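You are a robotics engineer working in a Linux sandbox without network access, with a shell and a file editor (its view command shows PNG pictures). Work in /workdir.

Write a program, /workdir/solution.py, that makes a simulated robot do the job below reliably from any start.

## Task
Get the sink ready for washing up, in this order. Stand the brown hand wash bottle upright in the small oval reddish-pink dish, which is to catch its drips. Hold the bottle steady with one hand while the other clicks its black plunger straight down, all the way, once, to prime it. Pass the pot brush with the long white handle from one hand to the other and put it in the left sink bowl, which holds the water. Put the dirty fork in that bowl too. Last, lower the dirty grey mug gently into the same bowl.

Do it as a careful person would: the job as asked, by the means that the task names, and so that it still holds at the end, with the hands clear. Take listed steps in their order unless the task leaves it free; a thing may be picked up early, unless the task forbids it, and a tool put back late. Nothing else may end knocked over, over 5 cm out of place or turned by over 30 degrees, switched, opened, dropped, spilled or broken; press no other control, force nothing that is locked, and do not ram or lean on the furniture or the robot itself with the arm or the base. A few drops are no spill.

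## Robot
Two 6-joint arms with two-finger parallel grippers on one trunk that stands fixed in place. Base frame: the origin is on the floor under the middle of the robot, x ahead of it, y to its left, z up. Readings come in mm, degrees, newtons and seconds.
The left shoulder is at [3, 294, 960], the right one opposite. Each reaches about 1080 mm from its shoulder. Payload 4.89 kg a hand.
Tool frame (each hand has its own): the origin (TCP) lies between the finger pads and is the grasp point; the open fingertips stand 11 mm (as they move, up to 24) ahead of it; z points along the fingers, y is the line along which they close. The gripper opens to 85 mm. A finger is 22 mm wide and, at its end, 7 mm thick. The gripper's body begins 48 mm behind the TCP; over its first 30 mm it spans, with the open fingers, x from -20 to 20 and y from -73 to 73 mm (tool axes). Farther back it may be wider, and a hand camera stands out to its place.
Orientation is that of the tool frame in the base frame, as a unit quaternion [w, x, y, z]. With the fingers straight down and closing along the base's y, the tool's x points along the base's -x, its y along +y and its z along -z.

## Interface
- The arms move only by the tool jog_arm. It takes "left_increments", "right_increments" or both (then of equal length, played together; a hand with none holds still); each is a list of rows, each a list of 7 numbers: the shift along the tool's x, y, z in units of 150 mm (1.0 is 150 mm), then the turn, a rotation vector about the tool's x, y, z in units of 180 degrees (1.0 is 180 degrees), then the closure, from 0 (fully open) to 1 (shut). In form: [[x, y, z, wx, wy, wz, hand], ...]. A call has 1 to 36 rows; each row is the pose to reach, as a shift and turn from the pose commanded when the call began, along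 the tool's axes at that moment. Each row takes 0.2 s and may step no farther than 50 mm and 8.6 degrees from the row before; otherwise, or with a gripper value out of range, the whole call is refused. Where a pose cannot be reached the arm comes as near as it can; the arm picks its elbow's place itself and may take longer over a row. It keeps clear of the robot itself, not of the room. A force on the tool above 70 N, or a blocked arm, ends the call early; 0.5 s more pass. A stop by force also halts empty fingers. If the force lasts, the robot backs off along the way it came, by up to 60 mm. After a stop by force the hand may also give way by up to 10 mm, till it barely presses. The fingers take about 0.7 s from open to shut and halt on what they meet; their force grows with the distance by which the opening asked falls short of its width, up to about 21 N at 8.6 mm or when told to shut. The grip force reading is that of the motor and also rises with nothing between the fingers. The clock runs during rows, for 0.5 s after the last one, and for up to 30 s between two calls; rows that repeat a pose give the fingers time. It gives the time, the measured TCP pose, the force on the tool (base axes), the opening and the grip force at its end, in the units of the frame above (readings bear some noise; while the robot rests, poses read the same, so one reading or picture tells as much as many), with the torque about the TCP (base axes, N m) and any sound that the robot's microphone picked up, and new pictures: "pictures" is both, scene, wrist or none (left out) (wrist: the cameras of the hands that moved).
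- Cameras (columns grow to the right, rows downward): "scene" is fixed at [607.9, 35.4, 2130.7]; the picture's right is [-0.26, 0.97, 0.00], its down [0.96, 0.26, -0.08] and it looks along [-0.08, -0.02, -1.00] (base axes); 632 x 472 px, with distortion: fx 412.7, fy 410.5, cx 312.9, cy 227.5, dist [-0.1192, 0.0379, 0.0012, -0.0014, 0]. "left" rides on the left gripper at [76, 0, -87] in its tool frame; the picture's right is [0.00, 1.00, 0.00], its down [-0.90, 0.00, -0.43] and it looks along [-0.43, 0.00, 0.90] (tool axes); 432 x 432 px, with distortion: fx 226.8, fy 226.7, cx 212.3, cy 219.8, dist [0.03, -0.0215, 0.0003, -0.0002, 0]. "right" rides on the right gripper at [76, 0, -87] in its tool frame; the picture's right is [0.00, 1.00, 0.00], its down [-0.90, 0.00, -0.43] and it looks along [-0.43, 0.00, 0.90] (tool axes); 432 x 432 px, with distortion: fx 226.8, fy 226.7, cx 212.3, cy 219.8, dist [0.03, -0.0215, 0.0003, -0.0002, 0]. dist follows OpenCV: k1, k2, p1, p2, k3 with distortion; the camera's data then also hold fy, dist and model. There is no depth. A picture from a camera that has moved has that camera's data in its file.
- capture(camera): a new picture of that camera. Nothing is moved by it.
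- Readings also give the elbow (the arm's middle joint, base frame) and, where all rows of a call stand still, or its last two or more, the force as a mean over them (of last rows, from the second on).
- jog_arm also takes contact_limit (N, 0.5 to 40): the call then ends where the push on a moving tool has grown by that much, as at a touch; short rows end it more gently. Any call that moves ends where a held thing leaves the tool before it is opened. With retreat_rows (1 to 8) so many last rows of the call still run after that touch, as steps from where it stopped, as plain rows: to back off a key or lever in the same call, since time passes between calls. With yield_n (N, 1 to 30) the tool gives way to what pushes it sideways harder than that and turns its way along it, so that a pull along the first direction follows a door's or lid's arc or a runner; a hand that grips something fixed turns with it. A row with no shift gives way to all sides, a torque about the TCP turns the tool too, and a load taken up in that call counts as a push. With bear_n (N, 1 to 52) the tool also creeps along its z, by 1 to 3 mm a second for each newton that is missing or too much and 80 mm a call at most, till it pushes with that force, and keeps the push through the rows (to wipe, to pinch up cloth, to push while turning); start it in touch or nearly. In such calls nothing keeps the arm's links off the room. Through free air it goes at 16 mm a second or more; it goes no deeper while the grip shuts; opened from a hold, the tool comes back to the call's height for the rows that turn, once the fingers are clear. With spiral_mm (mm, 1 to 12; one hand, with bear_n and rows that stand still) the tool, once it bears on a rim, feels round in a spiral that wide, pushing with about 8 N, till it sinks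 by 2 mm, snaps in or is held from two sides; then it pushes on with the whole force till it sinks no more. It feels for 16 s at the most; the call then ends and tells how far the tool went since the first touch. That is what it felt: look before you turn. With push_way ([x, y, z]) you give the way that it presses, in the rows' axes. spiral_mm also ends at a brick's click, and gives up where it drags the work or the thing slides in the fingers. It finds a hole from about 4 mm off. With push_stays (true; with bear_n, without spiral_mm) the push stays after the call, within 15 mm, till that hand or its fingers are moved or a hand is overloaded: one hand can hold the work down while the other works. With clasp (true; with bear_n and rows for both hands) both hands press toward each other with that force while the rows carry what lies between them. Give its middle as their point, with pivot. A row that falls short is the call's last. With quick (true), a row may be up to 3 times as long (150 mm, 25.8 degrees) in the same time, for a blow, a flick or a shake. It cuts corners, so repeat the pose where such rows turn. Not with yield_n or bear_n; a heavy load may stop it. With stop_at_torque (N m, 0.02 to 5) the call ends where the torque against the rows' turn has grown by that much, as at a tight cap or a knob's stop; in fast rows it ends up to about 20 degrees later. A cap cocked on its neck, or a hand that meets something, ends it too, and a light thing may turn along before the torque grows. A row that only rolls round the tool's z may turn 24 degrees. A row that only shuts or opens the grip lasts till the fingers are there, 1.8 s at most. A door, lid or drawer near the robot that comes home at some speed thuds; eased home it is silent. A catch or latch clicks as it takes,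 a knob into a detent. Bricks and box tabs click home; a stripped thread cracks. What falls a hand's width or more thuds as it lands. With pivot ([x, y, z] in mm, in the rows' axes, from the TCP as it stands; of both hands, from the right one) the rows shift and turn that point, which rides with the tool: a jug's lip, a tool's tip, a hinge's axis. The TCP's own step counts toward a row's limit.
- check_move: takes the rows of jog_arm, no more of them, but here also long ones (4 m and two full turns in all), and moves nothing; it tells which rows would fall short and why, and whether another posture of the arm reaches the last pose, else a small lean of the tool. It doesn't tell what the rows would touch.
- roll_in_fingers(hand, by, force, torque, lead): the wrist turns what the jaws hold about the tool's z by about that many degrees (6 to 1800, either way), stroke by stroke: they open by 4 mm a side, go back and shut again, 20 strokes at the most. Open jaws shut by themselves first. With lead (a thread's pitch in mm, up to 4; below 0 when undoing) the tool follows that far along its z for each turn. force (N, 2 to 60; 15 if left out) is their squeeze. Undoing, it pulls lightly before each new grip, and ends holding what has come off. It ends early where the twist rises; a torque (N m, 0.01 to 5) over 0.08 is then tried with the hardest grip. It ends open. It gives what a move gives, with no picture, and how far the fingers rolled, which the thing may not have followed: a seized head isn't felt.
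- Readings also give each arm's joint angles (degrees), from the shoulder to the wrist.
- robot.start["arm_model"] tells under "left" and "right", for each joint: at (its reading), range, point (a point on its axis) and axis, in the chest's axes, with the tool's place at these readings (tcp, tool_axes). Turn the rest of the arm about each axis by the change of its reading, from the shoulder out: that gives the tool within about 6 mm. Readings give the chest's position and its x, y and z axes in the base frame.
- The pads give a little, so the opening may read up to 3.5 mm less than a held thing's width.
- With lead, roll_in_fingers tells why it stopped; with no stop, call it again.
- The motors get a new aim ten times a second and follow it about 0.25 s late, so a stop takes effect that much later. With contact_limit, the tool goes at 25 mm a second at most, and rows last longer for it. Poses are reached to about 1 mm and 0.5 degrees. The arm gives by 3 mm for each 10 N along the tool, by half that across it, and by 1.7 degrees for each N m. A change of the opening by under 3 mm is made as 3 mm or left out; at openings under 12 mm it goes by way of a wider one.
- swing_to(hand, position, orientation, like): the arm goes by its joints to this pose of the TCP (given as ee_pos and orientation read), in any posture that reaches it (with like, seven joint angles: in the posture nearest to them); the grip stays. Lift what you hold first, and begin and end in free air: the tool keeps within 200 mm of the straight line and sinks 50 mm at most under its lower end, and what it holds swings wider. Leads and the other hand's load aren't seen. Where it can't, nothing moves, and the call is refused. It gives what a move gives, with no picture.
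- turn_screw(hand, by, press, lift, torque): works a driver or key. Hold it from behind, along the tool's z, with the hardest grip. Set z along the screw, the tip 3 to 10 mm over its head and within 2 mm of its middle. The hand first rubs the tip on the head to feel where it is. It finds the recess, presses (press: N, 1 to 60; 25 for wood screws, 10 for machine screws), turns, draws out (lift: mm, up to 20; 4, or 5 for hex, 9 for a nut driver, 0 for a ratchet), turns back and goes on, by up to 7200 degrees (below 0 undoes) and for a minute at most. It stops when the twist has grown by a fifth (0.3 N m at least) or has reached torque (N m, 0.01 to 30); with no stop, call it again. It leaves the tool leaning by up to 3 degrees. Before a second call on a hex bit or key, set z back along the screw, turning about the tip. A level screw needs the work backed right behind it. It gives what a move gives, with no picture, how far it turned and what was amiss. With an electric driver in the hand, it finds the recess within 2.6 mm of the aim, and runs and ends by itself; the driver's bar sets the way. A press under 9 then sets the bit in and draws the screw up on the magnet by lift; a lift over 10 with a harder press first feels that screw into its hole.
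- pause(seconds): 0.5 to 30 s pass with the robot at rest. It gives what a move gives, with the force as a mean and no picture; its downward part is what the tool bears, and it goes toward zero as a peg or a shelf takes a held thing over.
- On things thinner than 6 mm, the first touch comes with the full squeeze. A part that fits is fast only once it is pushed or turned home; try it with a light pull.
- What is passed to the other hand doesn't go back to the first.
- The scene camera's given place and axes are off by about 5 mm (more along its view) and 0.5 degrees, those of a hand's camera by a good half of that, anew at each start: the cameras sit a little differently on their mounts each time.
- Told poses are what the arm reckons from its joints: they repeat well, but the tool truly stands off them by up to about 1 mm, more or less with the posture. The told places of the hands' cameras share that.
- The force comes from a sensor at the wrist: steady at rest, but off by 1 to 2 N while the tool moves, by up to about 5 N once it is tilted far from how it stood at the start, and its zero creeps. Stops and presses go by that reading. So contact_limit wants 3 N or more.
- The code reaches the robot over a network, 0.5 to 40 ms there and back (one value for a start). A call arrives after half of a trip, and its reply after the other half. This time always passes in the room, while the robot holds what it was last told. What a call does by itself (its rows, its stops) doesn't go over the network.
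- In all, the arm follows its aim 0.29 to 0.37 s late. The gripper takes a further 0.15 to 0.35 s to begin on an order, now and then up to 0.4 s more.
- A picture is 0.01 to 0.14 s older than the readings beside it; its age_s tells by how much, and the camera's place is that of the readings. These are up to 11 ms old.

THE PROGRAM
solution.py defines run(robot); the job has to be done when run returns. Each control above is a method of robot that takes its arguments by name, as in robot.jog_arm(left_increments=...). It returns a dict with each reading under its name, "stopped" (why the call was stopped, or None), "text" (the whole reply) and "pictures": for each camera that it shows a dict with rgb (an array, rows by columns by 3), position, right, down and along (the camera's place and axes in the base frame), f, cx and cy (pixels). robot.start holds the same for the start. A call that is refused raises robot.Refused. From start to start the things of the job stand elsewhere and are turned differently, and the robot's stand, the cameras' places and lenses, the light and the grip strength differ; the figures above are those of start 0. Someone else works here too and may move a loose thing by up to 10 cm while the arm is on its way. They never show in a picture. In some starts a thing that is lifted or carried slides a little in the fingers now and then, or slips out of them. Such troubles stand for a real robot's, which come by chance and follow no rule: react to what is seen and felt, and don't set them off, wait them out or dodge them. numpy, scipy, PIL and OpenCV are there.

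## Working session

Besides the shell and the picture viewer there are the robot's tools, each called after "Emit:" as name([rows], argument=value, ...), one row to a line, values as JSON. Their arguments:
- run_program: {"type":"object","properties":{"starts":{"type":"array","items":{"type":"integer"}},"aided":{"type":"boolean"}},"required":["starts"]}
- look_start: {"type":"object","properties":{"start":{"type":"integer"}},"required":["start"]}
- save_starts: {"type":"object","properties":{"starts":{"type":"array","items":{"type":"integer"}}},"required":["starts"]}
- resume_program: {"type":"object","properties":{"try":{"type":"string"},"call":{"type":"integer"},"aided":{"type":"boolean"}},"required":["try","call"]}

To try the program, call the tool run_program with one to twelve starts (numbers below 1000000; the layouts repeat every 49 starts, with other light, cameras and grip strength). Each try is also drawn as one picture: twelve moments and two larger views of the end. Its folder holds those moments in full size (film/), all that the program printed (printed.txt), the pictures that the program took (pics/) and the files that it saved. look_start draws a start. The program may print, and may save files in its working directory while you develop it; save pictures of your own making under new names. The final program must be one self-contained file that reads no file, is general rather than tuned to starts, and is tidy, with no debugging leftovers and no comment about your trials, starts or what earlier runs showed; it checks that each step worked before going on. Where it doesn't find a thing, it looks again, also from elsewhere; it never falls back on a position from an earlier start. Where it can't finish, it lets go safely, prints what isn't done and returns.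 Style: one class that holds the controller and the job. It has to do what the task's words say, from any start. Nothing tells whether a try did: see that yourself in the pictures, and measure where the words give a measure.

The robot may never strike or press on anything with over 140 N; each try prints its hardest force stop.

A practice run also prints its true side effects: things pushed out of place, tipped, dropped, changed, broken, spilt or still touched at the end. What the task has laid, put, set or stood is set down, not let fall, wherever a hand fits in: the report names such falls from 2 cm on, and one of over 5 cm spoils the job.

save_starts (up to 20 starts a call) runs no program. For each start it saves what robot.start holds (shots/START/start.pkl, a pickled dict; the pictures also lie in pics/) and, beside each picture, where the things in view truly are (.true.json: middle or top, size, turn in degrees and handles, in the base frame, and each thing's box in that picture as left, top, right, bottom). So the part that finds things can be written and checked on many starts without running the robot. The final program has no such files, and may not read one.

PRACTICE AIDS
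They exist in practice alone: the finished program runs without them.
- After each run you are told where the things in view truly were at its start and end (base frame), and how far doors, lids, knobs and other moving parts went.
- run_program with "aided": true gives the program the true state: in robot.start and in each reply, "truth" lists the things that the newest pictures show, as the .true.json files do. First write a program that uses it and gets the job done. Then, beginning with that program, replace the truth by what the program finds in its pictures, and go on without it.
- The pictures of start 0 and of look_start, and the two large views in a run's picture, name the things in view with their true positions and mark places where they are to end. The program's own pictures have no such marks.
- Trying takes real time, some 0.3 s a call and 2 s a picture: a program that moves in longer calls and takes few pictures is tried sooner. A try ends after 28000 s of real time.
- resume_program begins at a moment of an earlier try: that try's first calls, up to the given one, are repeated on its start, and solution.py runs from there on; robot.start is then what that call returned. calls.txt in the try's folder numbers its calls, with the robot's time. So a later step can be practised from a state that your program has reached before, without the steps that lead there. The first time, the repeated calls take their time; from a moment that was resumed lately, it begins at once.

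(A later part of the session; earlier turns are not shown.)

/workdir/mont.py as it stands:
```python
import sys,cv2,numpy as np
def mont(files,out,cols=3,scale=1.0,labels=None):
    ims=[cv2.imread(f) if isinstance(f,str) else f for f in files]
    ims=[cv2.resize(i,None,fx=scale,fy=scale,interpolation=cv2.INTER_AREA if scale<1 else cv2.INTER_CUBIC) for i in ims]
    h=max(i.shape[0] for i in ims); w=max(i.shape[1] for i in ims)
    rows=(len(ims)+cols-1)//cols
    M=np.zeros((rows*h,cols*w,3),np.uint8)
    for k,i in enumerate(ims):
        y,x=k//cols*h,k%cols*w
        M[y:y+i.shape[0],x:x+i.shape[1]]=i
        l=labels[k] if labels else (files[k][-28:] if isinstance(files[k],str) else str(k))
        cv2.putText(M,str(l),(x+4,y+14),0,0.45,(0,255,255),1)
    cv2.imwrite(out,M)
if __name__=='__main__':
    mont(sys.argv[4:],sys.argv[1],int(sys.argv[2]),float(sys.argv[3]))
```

View /workdir/v/a.png

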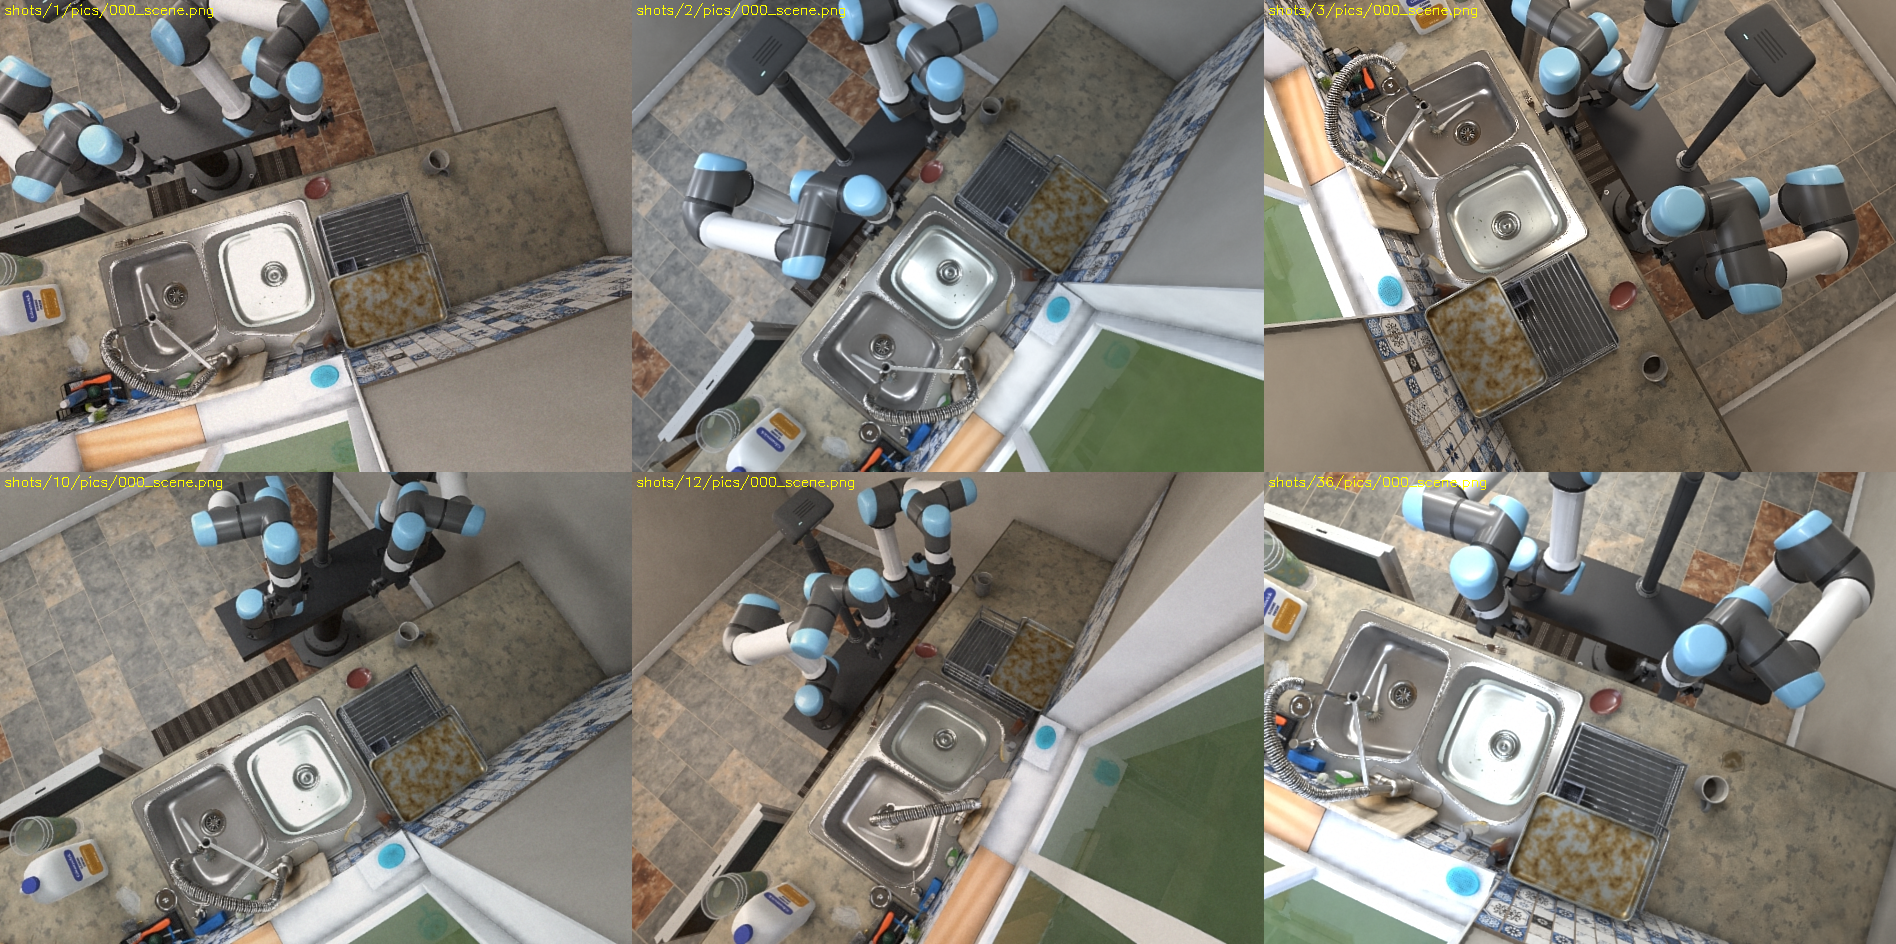

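```bash
cd /workdir; python3 mont.py v/a.png 2 2 shots/{0,10}/pics/000_{right,left}.png
```

```text
(no output)
```

View /workdir/v/a.png

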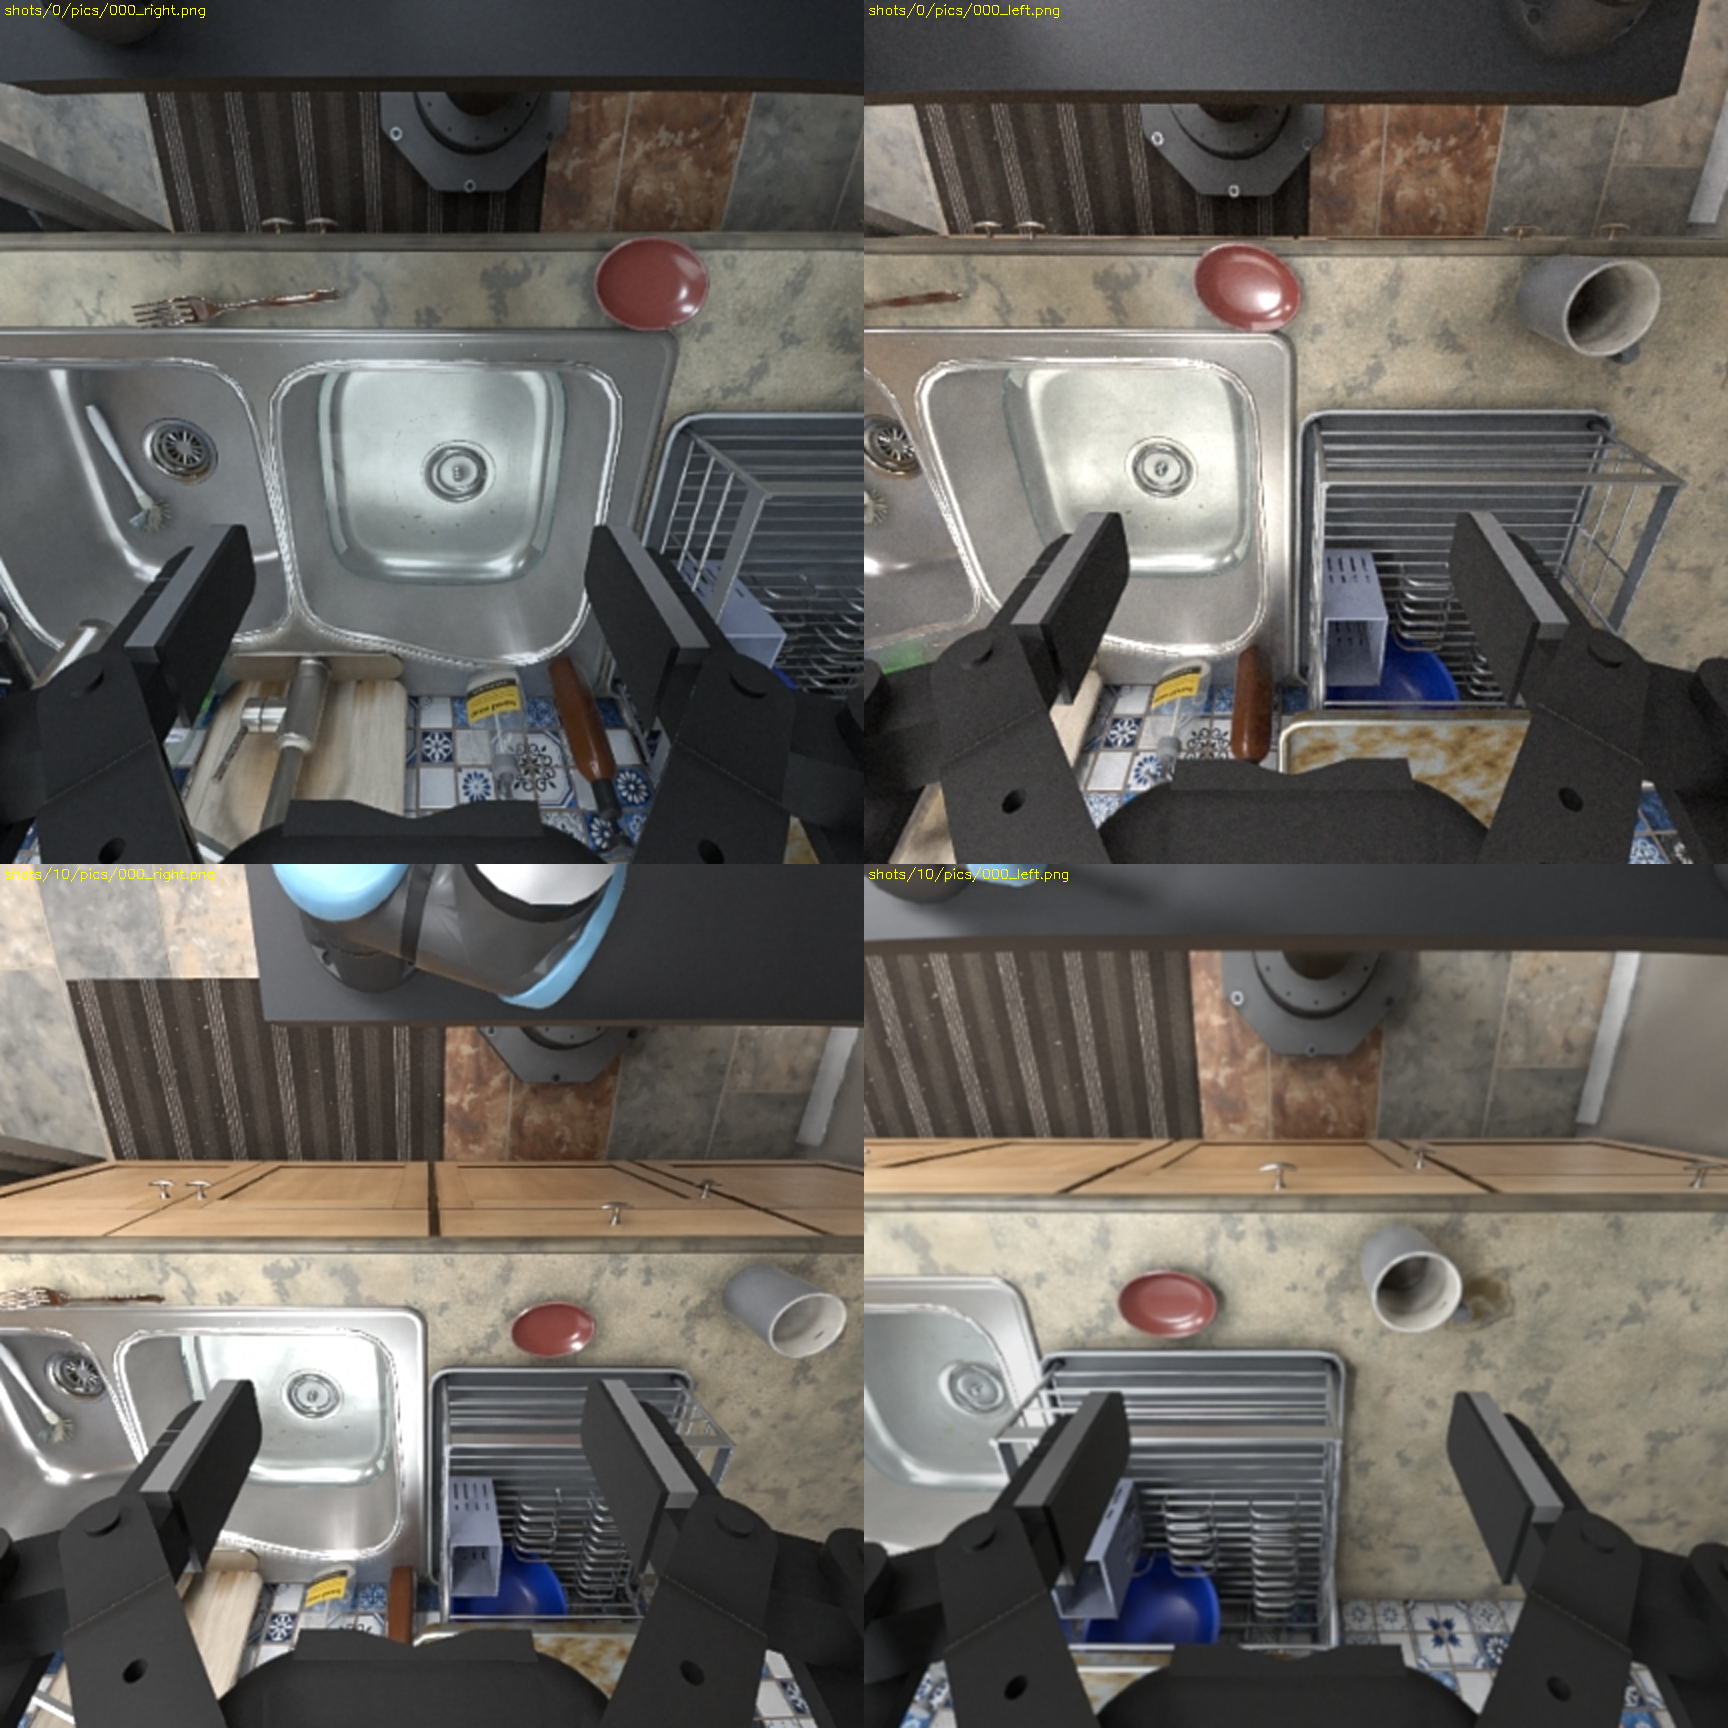

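```bash
cd /workdir; cat > base0.py <<'E'
import numpy as np, pickle, os, sys, time
from scipy.spatial.transform import Rotation as Rot
def quat(q): return Rot.from_quat([q[1],q[2],q[3],q[0]]).as_matrix()
def unit(v):
    v=np.asarray(v,float); return v/np.linalg.norm(v)
def frame(z,x):
    z=unit(z); x=np.asarray(x,float); x=unit(x-z*(x@z)); return np.column_stack([x,np.cross(z,x),z])
DOWN=frame([0,0,-1],[-1,0,0])
def rx(a): return Rot.from_euler('x',a,degrees=True).as_matrix()
def ry(a): return Rot.from_euler('y',a,degrees=True).as_matrix()
def rz(a): return Rot.from_euler('z',a,degrees=True).as_matrix()
class B:
    def __init__(s,robot):
        s.r=robot; s.last=robot.start; s.grip={'left':0.,'right':0.}
        s.cmd={h:s.pose(h) for h in s.grip}; s.n=0
        for h in s.grip:
            if s.last[h+'_grip_force']>3: s.grip[h]=1.
    def pose(s,h): return np.array(s.last[h+'_ee_pos'],float),quat(s.last[h+'_orientation'])
    def show(s,h,tag=''):
        l=s.last; p,R=s.pose(h); cp,cR=s.cmd[h]
        print(tag,h,'t',l['t'],'p',p,'err',(p-cp).round(1),round(np.degrees(Rot.from_matrix(cR.T@R).magnitude()),2),'F',l[h+'_contact_force'],'M',l[h+'_moment'],'w',l[h+'_width'],l[h+'_grip_force'],'q',l[h+'_joint angles'],l['stopped'])
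    def go(s,h,p=None,R=None,grip=None,step=40,turn=7,hold=0,**kw):
        p0,R0=s.cmd[h]
        p=p0 if p is None else np.array(p,float); R=R0 if R is None else R
        if grip is not None: s.grip[h]=grip
        rv=Rot.from_matrix(R0.T@R).as_rotvec()
        n=int(max(1,np.ceil(np.linalg.norm(p-p0)/step),np.ceil(np.degrees(np.linalg.norm(rv))/turn)))
        path=[(p0+(p-p0)*k/n,R0@Rot.from_rotvec(rv*k/n).as_matrix()) for k in range(1,n+1)]+[(p,R)]*hold
        for i in range(0,len(path),36):
            a,A=s.cmd[h]; part=path[i:i+36]
            rows=[list(map(float,np.r_[A.T@(q-a)/150,Rot.from_matrix(A.T@Q).as_rotvec()/np.pi,s.grip[h]])) for q,Q in part]
            s.last=s.r.jog_arm(**{h+'_increments':rows},**kw)
            s.cmd[h]=part[-1]
            if s.last['stopped'] or np.linalg.norm(s.pose(h)[0]-part[-1][0])>8:
                s.show(h,'STOP'); print(s.last['text'][:400]); s.cmd[h]=s.pose(h); return False
        return True
    def cap(s,c):
        r=s.r.capture(camera=c); return r['pictures'][c]
    def truth(s):
        return {t['name']:t for t in s.last['truth']['things']} if isinstance(s.last['truth'],dict) else {t['name']:t for t in s.last['truth']}
E
cat > e1.py <<'E'
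def run(robot):
    b=B(robot)
    print(os.getcwd(),os.listdir('.'),os.path.exists('/workdir/base0.py'),sys.version)
    print(type(robot.start.get('truth')),robot.start.get('truth'))
    print([a for a in dir(robot) if not a.startswith('_')])
    r=robot.capture(camera='left'); print({k:v for k,v in r.items() if k!='pictures'})
    b.go('left',[380,420,1400],DOWN); b.show('left'); print(b.last['text'])
    for p,R in [([480,-100,1250],ry(-45)@DOWN),([480,-300,1250],ry(-45)@DOWN),([420,-550,1250],ry(-45)@DOWN),([400,-750,1250],rz(20)@ry(-45)@DOWN),([400,-500,1400],ry(-65)@DOWN),([450,-200,1400],ry(-65)@DOWN),([600,-100,1400],rz(-70)@ry(-55)@DOWN),([600,-100,1150],rz(-70)@ry(-55)@DOWN),([600,-100,1100],rz(0)@ry(-55)@DOWN),([600,-150,1100],rz(50)@ry(-55)@DOWN),([500,-150,1300],rz(50)@ry(-45)@DOWN),([400,-300,1300],DOWN)]:
        b.go('right',p,R); b.show('right'); b.cap('right')
    for p,R in [([450,300,1400],ry(-45)@DOWN),([450,80,1400],ry(-45)@DOWN),([550,30,1250],ry(-45)@DOWN),([600,0,1100],ry(-55)@DOWN),([450,80,1400],ry(-45)@DOWN),([450,700,1400],rz(-50)@ry(-35)@DOWN),([450,750,1150],rz(-60)@ry(-45)@DOWN)]:
        b.go('left',p,R); b.show('left'); b.cap('left')
E
cat base0.py e1.py > solution.py
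```

```text
(no output)
```

Emit:
run_program(starts=[0], aided=true)

```text
start 0: the program ran to its end; ended at 44 s after 40 calls; force stops 0; side effects: none; picture: runs/004_start0/film.png
truly, at the start (base frame, mm): hand wash bottle middle [883.0, 87.0, 1007.0], turned 45.0 degrees; trinket dish middle [349.0, 94.0, 919.0], turned -107.0 degrees; black hand wash pump middle [885.0, 85.0, 1122.0], slid to -0.0 (shut 0.0, open 12.0); pot brush middle [639.0, -572.0, 770.0], turned 12.0 degrees; left sink bowl top [638.0, -95.0, 751.0], turned -90.0 degrees; dirty fork middle [368.0, -297.0, 921.0], turned -84.0 degrees; dirty mug middle [369.0, 418.0, 957.0], turned 45.0 degrees
truly, at the end (base frame, mm): hand wash bottle middle [883.0, 87.0, 1007.0], turned 45.0 degrees; trinket dish middle [349.0, 94.0, 919.0], turned -107.0 degrees; black hand wash pump middle [885.0, 85.0, 1122.0], slid to -0.0 (shut 0.0, open 12.0); pot brush middle [639.0, -572.0, 770.0], turned 12.0 degrees; left sink bowl top [638.0, -95.0, 751.0], turned -90.0 degrees; dirty fork middle [368.0, -297.0, 921.0], turned -84.0 degrees; dirty mug middle [369.0, 418.0, 957.0], turned 45.0 degrees; pull-down spray head middle [680.0, -453.0, 1108.0], slid to -0.0 (shut 0.0, open 60.0); tap spout middle [796.0, -348.0, 1314.0], turned to 0.0 degrees (shut 0.0, open -75.0)
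truly, parts that move: black hand wash pump slides from 0 (shut) to 12 (open) mm: -0 at the start, -0 to -0 on the way, -0 at the end; tap spout turns from 0 (shut) to -75 (open) degrees: 0 at the start, 0 to 0 on the way, 0 at the end; pull-down spray head slides from 0 (shut) to 60 (open) mm: -0 at the start, -0 to -0 on the way, -0 at the end; tap lever turns from 0 (shut) to 40 (open) degrees: 0 at the start, 0 to 0 on the way, 0 at the end; grey hand soap pump slides from 0 (shut) to 12 (open) mm: -0 at the start, -0 to -0 on the way, -0 at the end; tap heat collar turns from 0 (shut) to 60 (open) degrees: 0 at the start, 0 to 0 on the way, 0 at the end
-0.03, -0.16, 0.11] w 85.3 0.2 q [-120.7, -82.7, 0.0, 30.6, -16.2, 45.9, -43.2] stopped in row 3 (right hand): the arm was blocked (upper arm on something outside); the commanded pose is now the measured one
STOP right t 25.2 p [ 592.5 -109.8 1196.8] err [  92.5   40.2 -103.2] 104.65 F [-1.2, -1.9, -2.2] M [-0.02, -0.26, 0.22] w 85.3 0.0 q [-119.4, -82.7, 0.0, 37.4, -15.5, 42.8, -51.7] stopped in row 4 (right hand): the arm was blocked; the commanded pose is now the measured one
t: 25.2
left_ee_pos: [379.8, 420.2, 1399.9]
left_orientation: [0.0, 0.0, 1.0, -0.001]
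left_contact_force: [-0.2, 0.1, -0.1]
left_moment: [-0.02, -0.02, -0.01]
left_width: 85.3
left_grip_force: 0.2
left_joint angles: [-24.8, -13.0, 0.0, 59.9, 46.9, 90.0, -24.9]
left_elbow: [-24.0, 373.1, 1374.1]
right_ee_pos: [592.5, -109.8, 1196.8]
right_orientation: [0.404, 0.408, 0.793, -0.206]
right_contact_for
 right t 25.2 p [ 592.5 -109.8 1196.8] err [0. 0. 0.] 0.0 F [-1.2, -1.9, -2.2] M [-0.02, -0.26, 0.22] w 85.3 0.0 q [-119.4, -82.7, 0.0, 37.4, -15.5, 42.8, -51.7] stopped in row 4 (right hand): the arm was blocked; the commanded pose is now the measured one
 right t 28.1 p [ 400.  -300.  1299.3] err [ 0.   0.  -0.7] 0.5 F [-0.9, -0.4, 0.4] M [0.04, -0.13, 0.02] w 85.3 0.0 q [-138.8, -62.8, 0.0, 54.8, -8.5, 90.0, -138.8] None
 left t 30.2 p [ 449.7  300.7 1399.8] err [-0.3  0.7 -0.2] 0.24 F [0.4, 0.6, 0.5] M [-0.04, 0.1, -0.05] w 85.3 0.1 q [-3.7, -29.9, 0.0, 93.8, 108.7, 87.5, -2.4] None
 left t 32.2 p [ 449.5   79.6 1400.4] err [-0.5 -0.4  0.4] 0.27 F [0.5, 0.6, 0.2] M [-0.03, 0.09, -0.05] w 85.3 0.1 q [38.1, -8.9, 0.0, 79.5, 108.6, 116.0, 29.3] None
 left t 33.9 p [ 549.3   29.7 1250.3] err [-0.7 -0.3  0.3] 0.24 F [-0.3, 0.5, 0.8] M [-0.02, 0.06, -0.04] w 85.3 0.1 q [35.4, 2.3, 0.0, 91.5, 132.9, 114.3, 27.0] None
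 left t 35.6 p [ 5.9930e+02 -3.0000e-01  1.1006e+03] err [-0.7 -0.3  0.6] 0.16 F [-0.4, 0.6, 0.6] M [-0.02, 0.04, -0.04] w 85.3 0.1 q [36.7, 16.9, 0.0, 104.3, 170.1, 119.5, 23.2] None
 left t 38.1 p [ 449.9   80.5 1400.3] err [-0.1  0.5  0.3] 0.21 F [-0.1, 0.3, 0.3] M [0.01, 0.01, -0.03] w 85.3 0.1 q [37.9, -9.2, 0.0, 80.0, 109.2, 115.7, 28.6] None
 left t 42.0 p [ 449.7  700.2 1399.5] err [-0.3  0.2 -0.5] 0.15 F [-0.6, -0.2, 1.3] M [0.11, 0.03, 0.04] w 85.3 0.1 q [-68.0, 10.0, 0.0, 40.4, 32.3, 59.6, -122.9] None
 left t 44.2 p [ 450.   749.5 1149.1] err [ 0.  -0.5 -0.9] 0.16 F [-1.0, -0.1, 1.3] M [0.15, 0.03, 0.11] w 85.3 0.0 q [-71.2, 10.1, 0.0, 80.3, 57.1, 57.8, -140.9] None
```

```bash
cd /workdir; ls runs/004_start0 runs/004_start0/*/ | head -90; cut -c1-330 runs/004_start0/printed.txt | head -70
```

```text
runs/004_start0:
calls.txt
film
film.png
pics
printed.txt
solution.py

runs/004_start0/film/:
00_0s.png
01_6s.png
02_6s.png
03_13s.png
04_20s.png
05_25s.png
06_25s.png
07_30s.png
08_36s.png
09_42s.png
10_42s.png
11_44s.png

runs/004_start0/pics/:
000_left.json
000_left.png
000_right.json
000_right.png
000_scene.json
000_scene.png
001_left.json
001_left.png
004_right.json
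004_right.png
007_right.json
007_right.png
009_right.json
009_right.png
011_right.json
011_right.png
014_right.json
014_right.png
016_right.json
016_right.png
018_right.json
018_right.png
021_right.json
021_right.png
023_right.json
023_right.png
025_right.json
025_right.png
028_right.json
028_right.png
030_right.json
030_right.png
033_left.json
033_left.png
035_left.json
035_left.png
037_left.json
037_left.png
040_left.json
040_left.png
042_left.json
042_left.png
045_left.json
045_left.png
047_left.json
047_left.png
/workdir/runs/004_start0 ['.link', 'solution.py', 'printed.txt', 'pics'] True 3.13.15 (main, Aug  5 2026, 12:25:43) [GCC 15.3.0]
<class 'list'> [{'name': 'hand wash bottle', 'centre': [883.0, 87.0, 1007.0], 'size': [49.0, 41.0, 187.0], 'yaw': 45.0, 'tilt': 0, 'foot_top_z': [913.0, 1100.0]}, {'name': 'trinket dish', 'centre': [349.0, 94.0, 919.0], 'size': [110.0, 80.0, 18.0], 'yaw': -107.0, 'tilt': 0, 'foot_top_z': [910.0, 928.0]}, {'name': 'black hand was
['Refused', 'start']
{'stopped': None, 'text': 'taken', 'taken': '', 'truth': [{'name': 'hand wash bottle', 'centre': [883.0, 87.0, 1007.0], 'size': [49.0, 41.0, 187.0], 'yaw': 45.0, 'tilt': 0, 'foot_top_z': [913.0, 1100.0]}, {'name': 'trinket dish', 'centre': [349.0, 94.0, 919.0], 'size': [110.0, 80.0, 18.0], 'yaw': -107.0, 'tilt': 0, 'foot_top_z':
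 left t 2.3 p [ 379.7  420.1 1400. ] err [-0.3  0.1  0. ] 0.36 F [0.1, -0.3, -0.3] M [0.05, 0.02, -0.02] w 85.3 0.1 q [-25.0, -13.1, 0.0, 60.0, 46.8, 89.7, -25.1] None
t: 2.3
left_ee_pos: [379.7, 420.1, 1400.0]
left_orientation: [0.001, 0.0, 1.0, -0.003]
left_contact_force: [0.1, -0.3, -0.3]
left_moment: [0.05, 0.02, -0.02]
left_width: 85.3
left_grip_force: 0.1
left_joint angles: [-25.0, -13.1, 0.0, 60.0, 46.8, 89.7, -25.1]
left_elbow: [-24.0, 373.1, 1374.1]
right_ee_pos: [369.8, -118.1, 1292.8]
right_orientation: [0.0, 0.001, 1.0, 0.001]
right_contact_force: [-0.1, 0.1, 0.4]
right_moment: [-0.01, -0.03, 0.0]
right_width: 85.3
right_grip_force: 0.1
right_joint angles: [26.2, -6.8, 0.0, 73.9, 67.2, 90.0, 26.3]
right_elbow: [12.1, -436.0, 1382.0]
left joints allow a turn about the tool's z of: [150.0, -200.0]
chest position: [-0.2, 0.0, 960.1]
chest axes: [[1.0, 0.0, 0.0], [0.0, 1.0, 0.0], [0.0, 0.0, 1.0]]
 right t 4.4 p [ 479.7  -99.9 1250.4] err [-0.3  0.1  0.4] 0.25 F [-3.0, 0.9, -1.6] M [-0.13, -0.47, -0.12] w 85.3 0.0 q [32.9, -11.6, 0.0, 104.3, 132.5, 112.6, 24.6] None
 right t 6.1 p [ 479.7 -299.5 1249.7] err [-0.3  0.5 -0.3] 0.16 F [-2.2, 0.9, -1.6] M [-0.11, -0.37, -0.12] w 85.3 0.1 q [-3.4, -31.3, 0.0, 117.4, 131.2, 87.4, -2.4] None
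 right t 8.2 p [ 420.8 -550.  1249.8] err [ 0.8  0.  -0.2] 0.16 F [-1.9, -0.1, -1.4] M [-0.01, -0.32, -0.02] w 85.3 0.1 q [-70.2, -41.9, 0.0, 115.2, 91.9, 48.1, -63.2] None
 right t 10.2 p [ 400.  -749.8 1249.7] err [ 0.   0.2 -0.3] 0.18 F [-2.5, 0.7, -0.7] M [-0.06, -0.31, -0.18] w 85.3 0.1 q [-83.5, -10.5, 0.0, 90.9, 67.1, 46.4, -108.9] None
 right t 12.7 p [ 400.6 -499.6 1399.8] err [ 0.6  0.4 -0.2] 0.16 F [-1.5, 0.4, -2.3] M [-0.03, -0.39, -0.07] w 85.3 0.0 q [-100.9, -46.2, 0.0, 89.5, 21.4, 27.1, -114.5] None
 right t 15.1 p [ 450.3 -200.  1399.9] err [ 0.3  0.  -0.1] 0.34 F [-2.2, 1.0, -2.2] M [-0.06, -0.43, -0.16] w 85.3 0.0 q [-99.1, -64.4, 0.0, 70.7, -12.0, 26.4, -110.5] None
STOP right t 17.5 p [ 553.1 -131.8 1399.4] err [-46.9 -31.8  -0.6] 21.98 F [-0.9, -1.4, -2.0] M [-0.07, -0.24, 0.18] w 85.3 0.0 q [-115.1, -53.3, 0.0, 4.9, -16.8, 38.1, -50.4] None
t: 17.5
left_ee_pos: [379.9, 420.2, 1399.9]
left_orientation: [0.0, 0.0, 1.0, -0.001]
left_contact_force: [-0.2, 0.5, -0.1]
left_moment: [-0.09, -0.02, 0.0]
left_width: 85.3
left_grip_force: 0.1
left_joint angles: [-24.8, -13.0, 0.0, 59.9, 46.9, 89.9, -24.9]
left_elbow: [-24.0, 373.1, 1374.1]
right_ee_pos: [553.1, -131.8, 1399.4]
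right_orientation: [0.449, 0.363, 0.795, -0.189]
right_contact_force
 right t 17.5 p [ 553.1 -131.8 1399.4] err [0. 0. 0.] 0.0 F [-0.9, -1.4, -2.0] M [-0.07, -0.24, 0.18] w 85.3 0.0 q [-115.1, -53.3, 0.0, 4.9, -16.8, 38.1, -50.4] None
 right t 19.6 p [ 599.9 -100.  1149.6] err [-0.1  0.  -0.4] 0.17 F [0.1, -1.6, -1.6] M [0.0, -0.08, 0.06] w 85.3 0.2 q [-121.8, -82.6, 0.0, 24.5, -16.5, 49.9, -36.1] None
STOP right t 21.5 p [ 599.8 -100.9 1161. ] err [-0.2 -0.9 61. ] 65.94 F [-0.6, -2.6, -1.8] M [0.07, -0.15, 0.17] w 85.3 0.0 q [-121.2, -82.7, 0.0, 27.6, -16.3, 47.8, -39.6] stopped in row 3 (right hand): the arm was blocked (upper arm on something outside); the commanded pose is now the measured one
t: 21.5
left_ee_pos: [379.9, 420.2, 1399.9]
left_orientation: [0.0, 0.0, 1.0, 0.0]
left_contact_force: [-0.2, 0.0, 0.1]
left_moment: [-0.02, -0.01, -0.01]
left_width: 85.3
left_grip_force: 0.1
left_joint angles: [-24.8, -13.0, 0.0, 59.9, 46.9, 90.0, -24.9]
left_elbow: [-24.0, 373.1, 1374.1]
right_ee_pos: [599.8, -100.9, 1161.0]
right_orientation: [0.386, 0.484, 0.745, -0.249]
right_contact_force: 
 right t 21.5 p [ 599.8 -100.9 1161. ] err [0. 0. 0.] 0.0 F [-0.6, -2.6, -1.8] M [0.07, -0.15, 0.17] w 85.3 0.0 q [-121.2, -82.7, 0.0, 27.6, -16.3, 47.8, -39.6] stopped in row 3 (right hand): the arm was blocked (upper arm on something outside); the commanded pose is now the measured one
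STOP right t 23.3 p [ 599.4 -102.9 1172.4] err [-0.6 47.1 72.4] 112.33 F [-0.3, -2.0, -2.1] M [-0.03, -0.16, 0.11] w 85.3 0.2 q [-120.7, -82.7, 0.0, 30.6, -16.2, 45.9, -43.2] stopped in row 3 (right hand): the arm was blocked (upper arm on something outside); the commanded pose is now the measured one
t: 23.3
left_ee_pos: [379.9, 420.2, 1399.9]
left_orientation: [0.0, 0.0, 1.0, 0.0]
left_contact_force: [0.1, 0.4, 0.2]
left_moment: [-0.06, 0.02, -0.01]
left_width: 85.3
left_grip_force: 0.0
left_joint angles: [-24.8, -13.0, 0.0, 59.9, 46.9, 90.0, -24.9]
left_elbow: [-24.0, 373.1, 1374.1]
```

View /workdir/runs/004_start0/film.png

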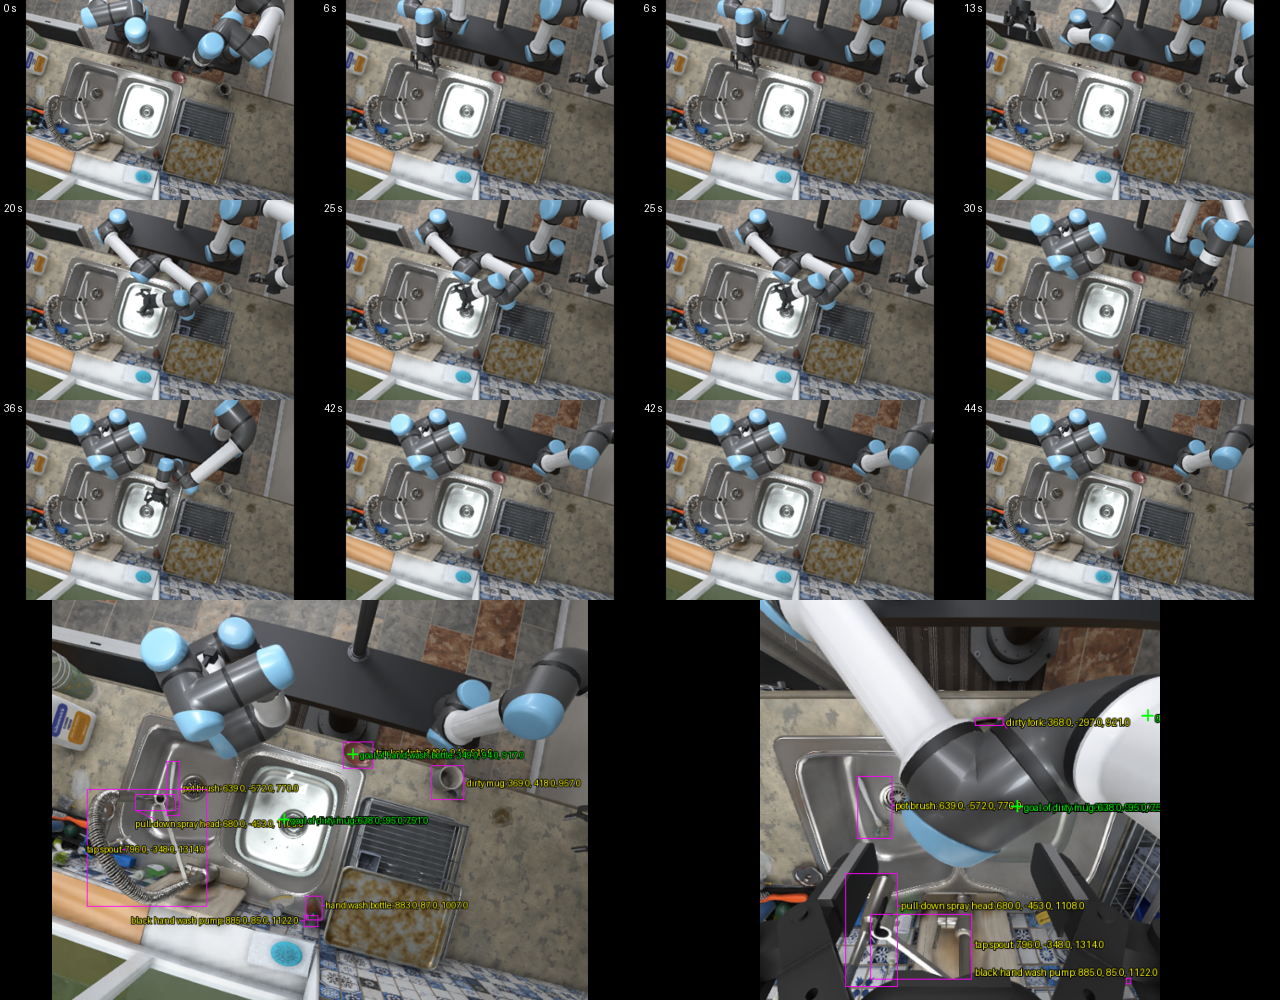

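```bash
cd /workdir; P=runs/004_start0/pics; python3 mont.py v/a.png 3 1.45 $P/{004,007,009,011,014,016,018,021}_right.png $P/033_left.png; python3 mont.py v/b.png 3 1.45  $P/{035,037,040,042,045,047}_left.png
```

```text
(no output)
```

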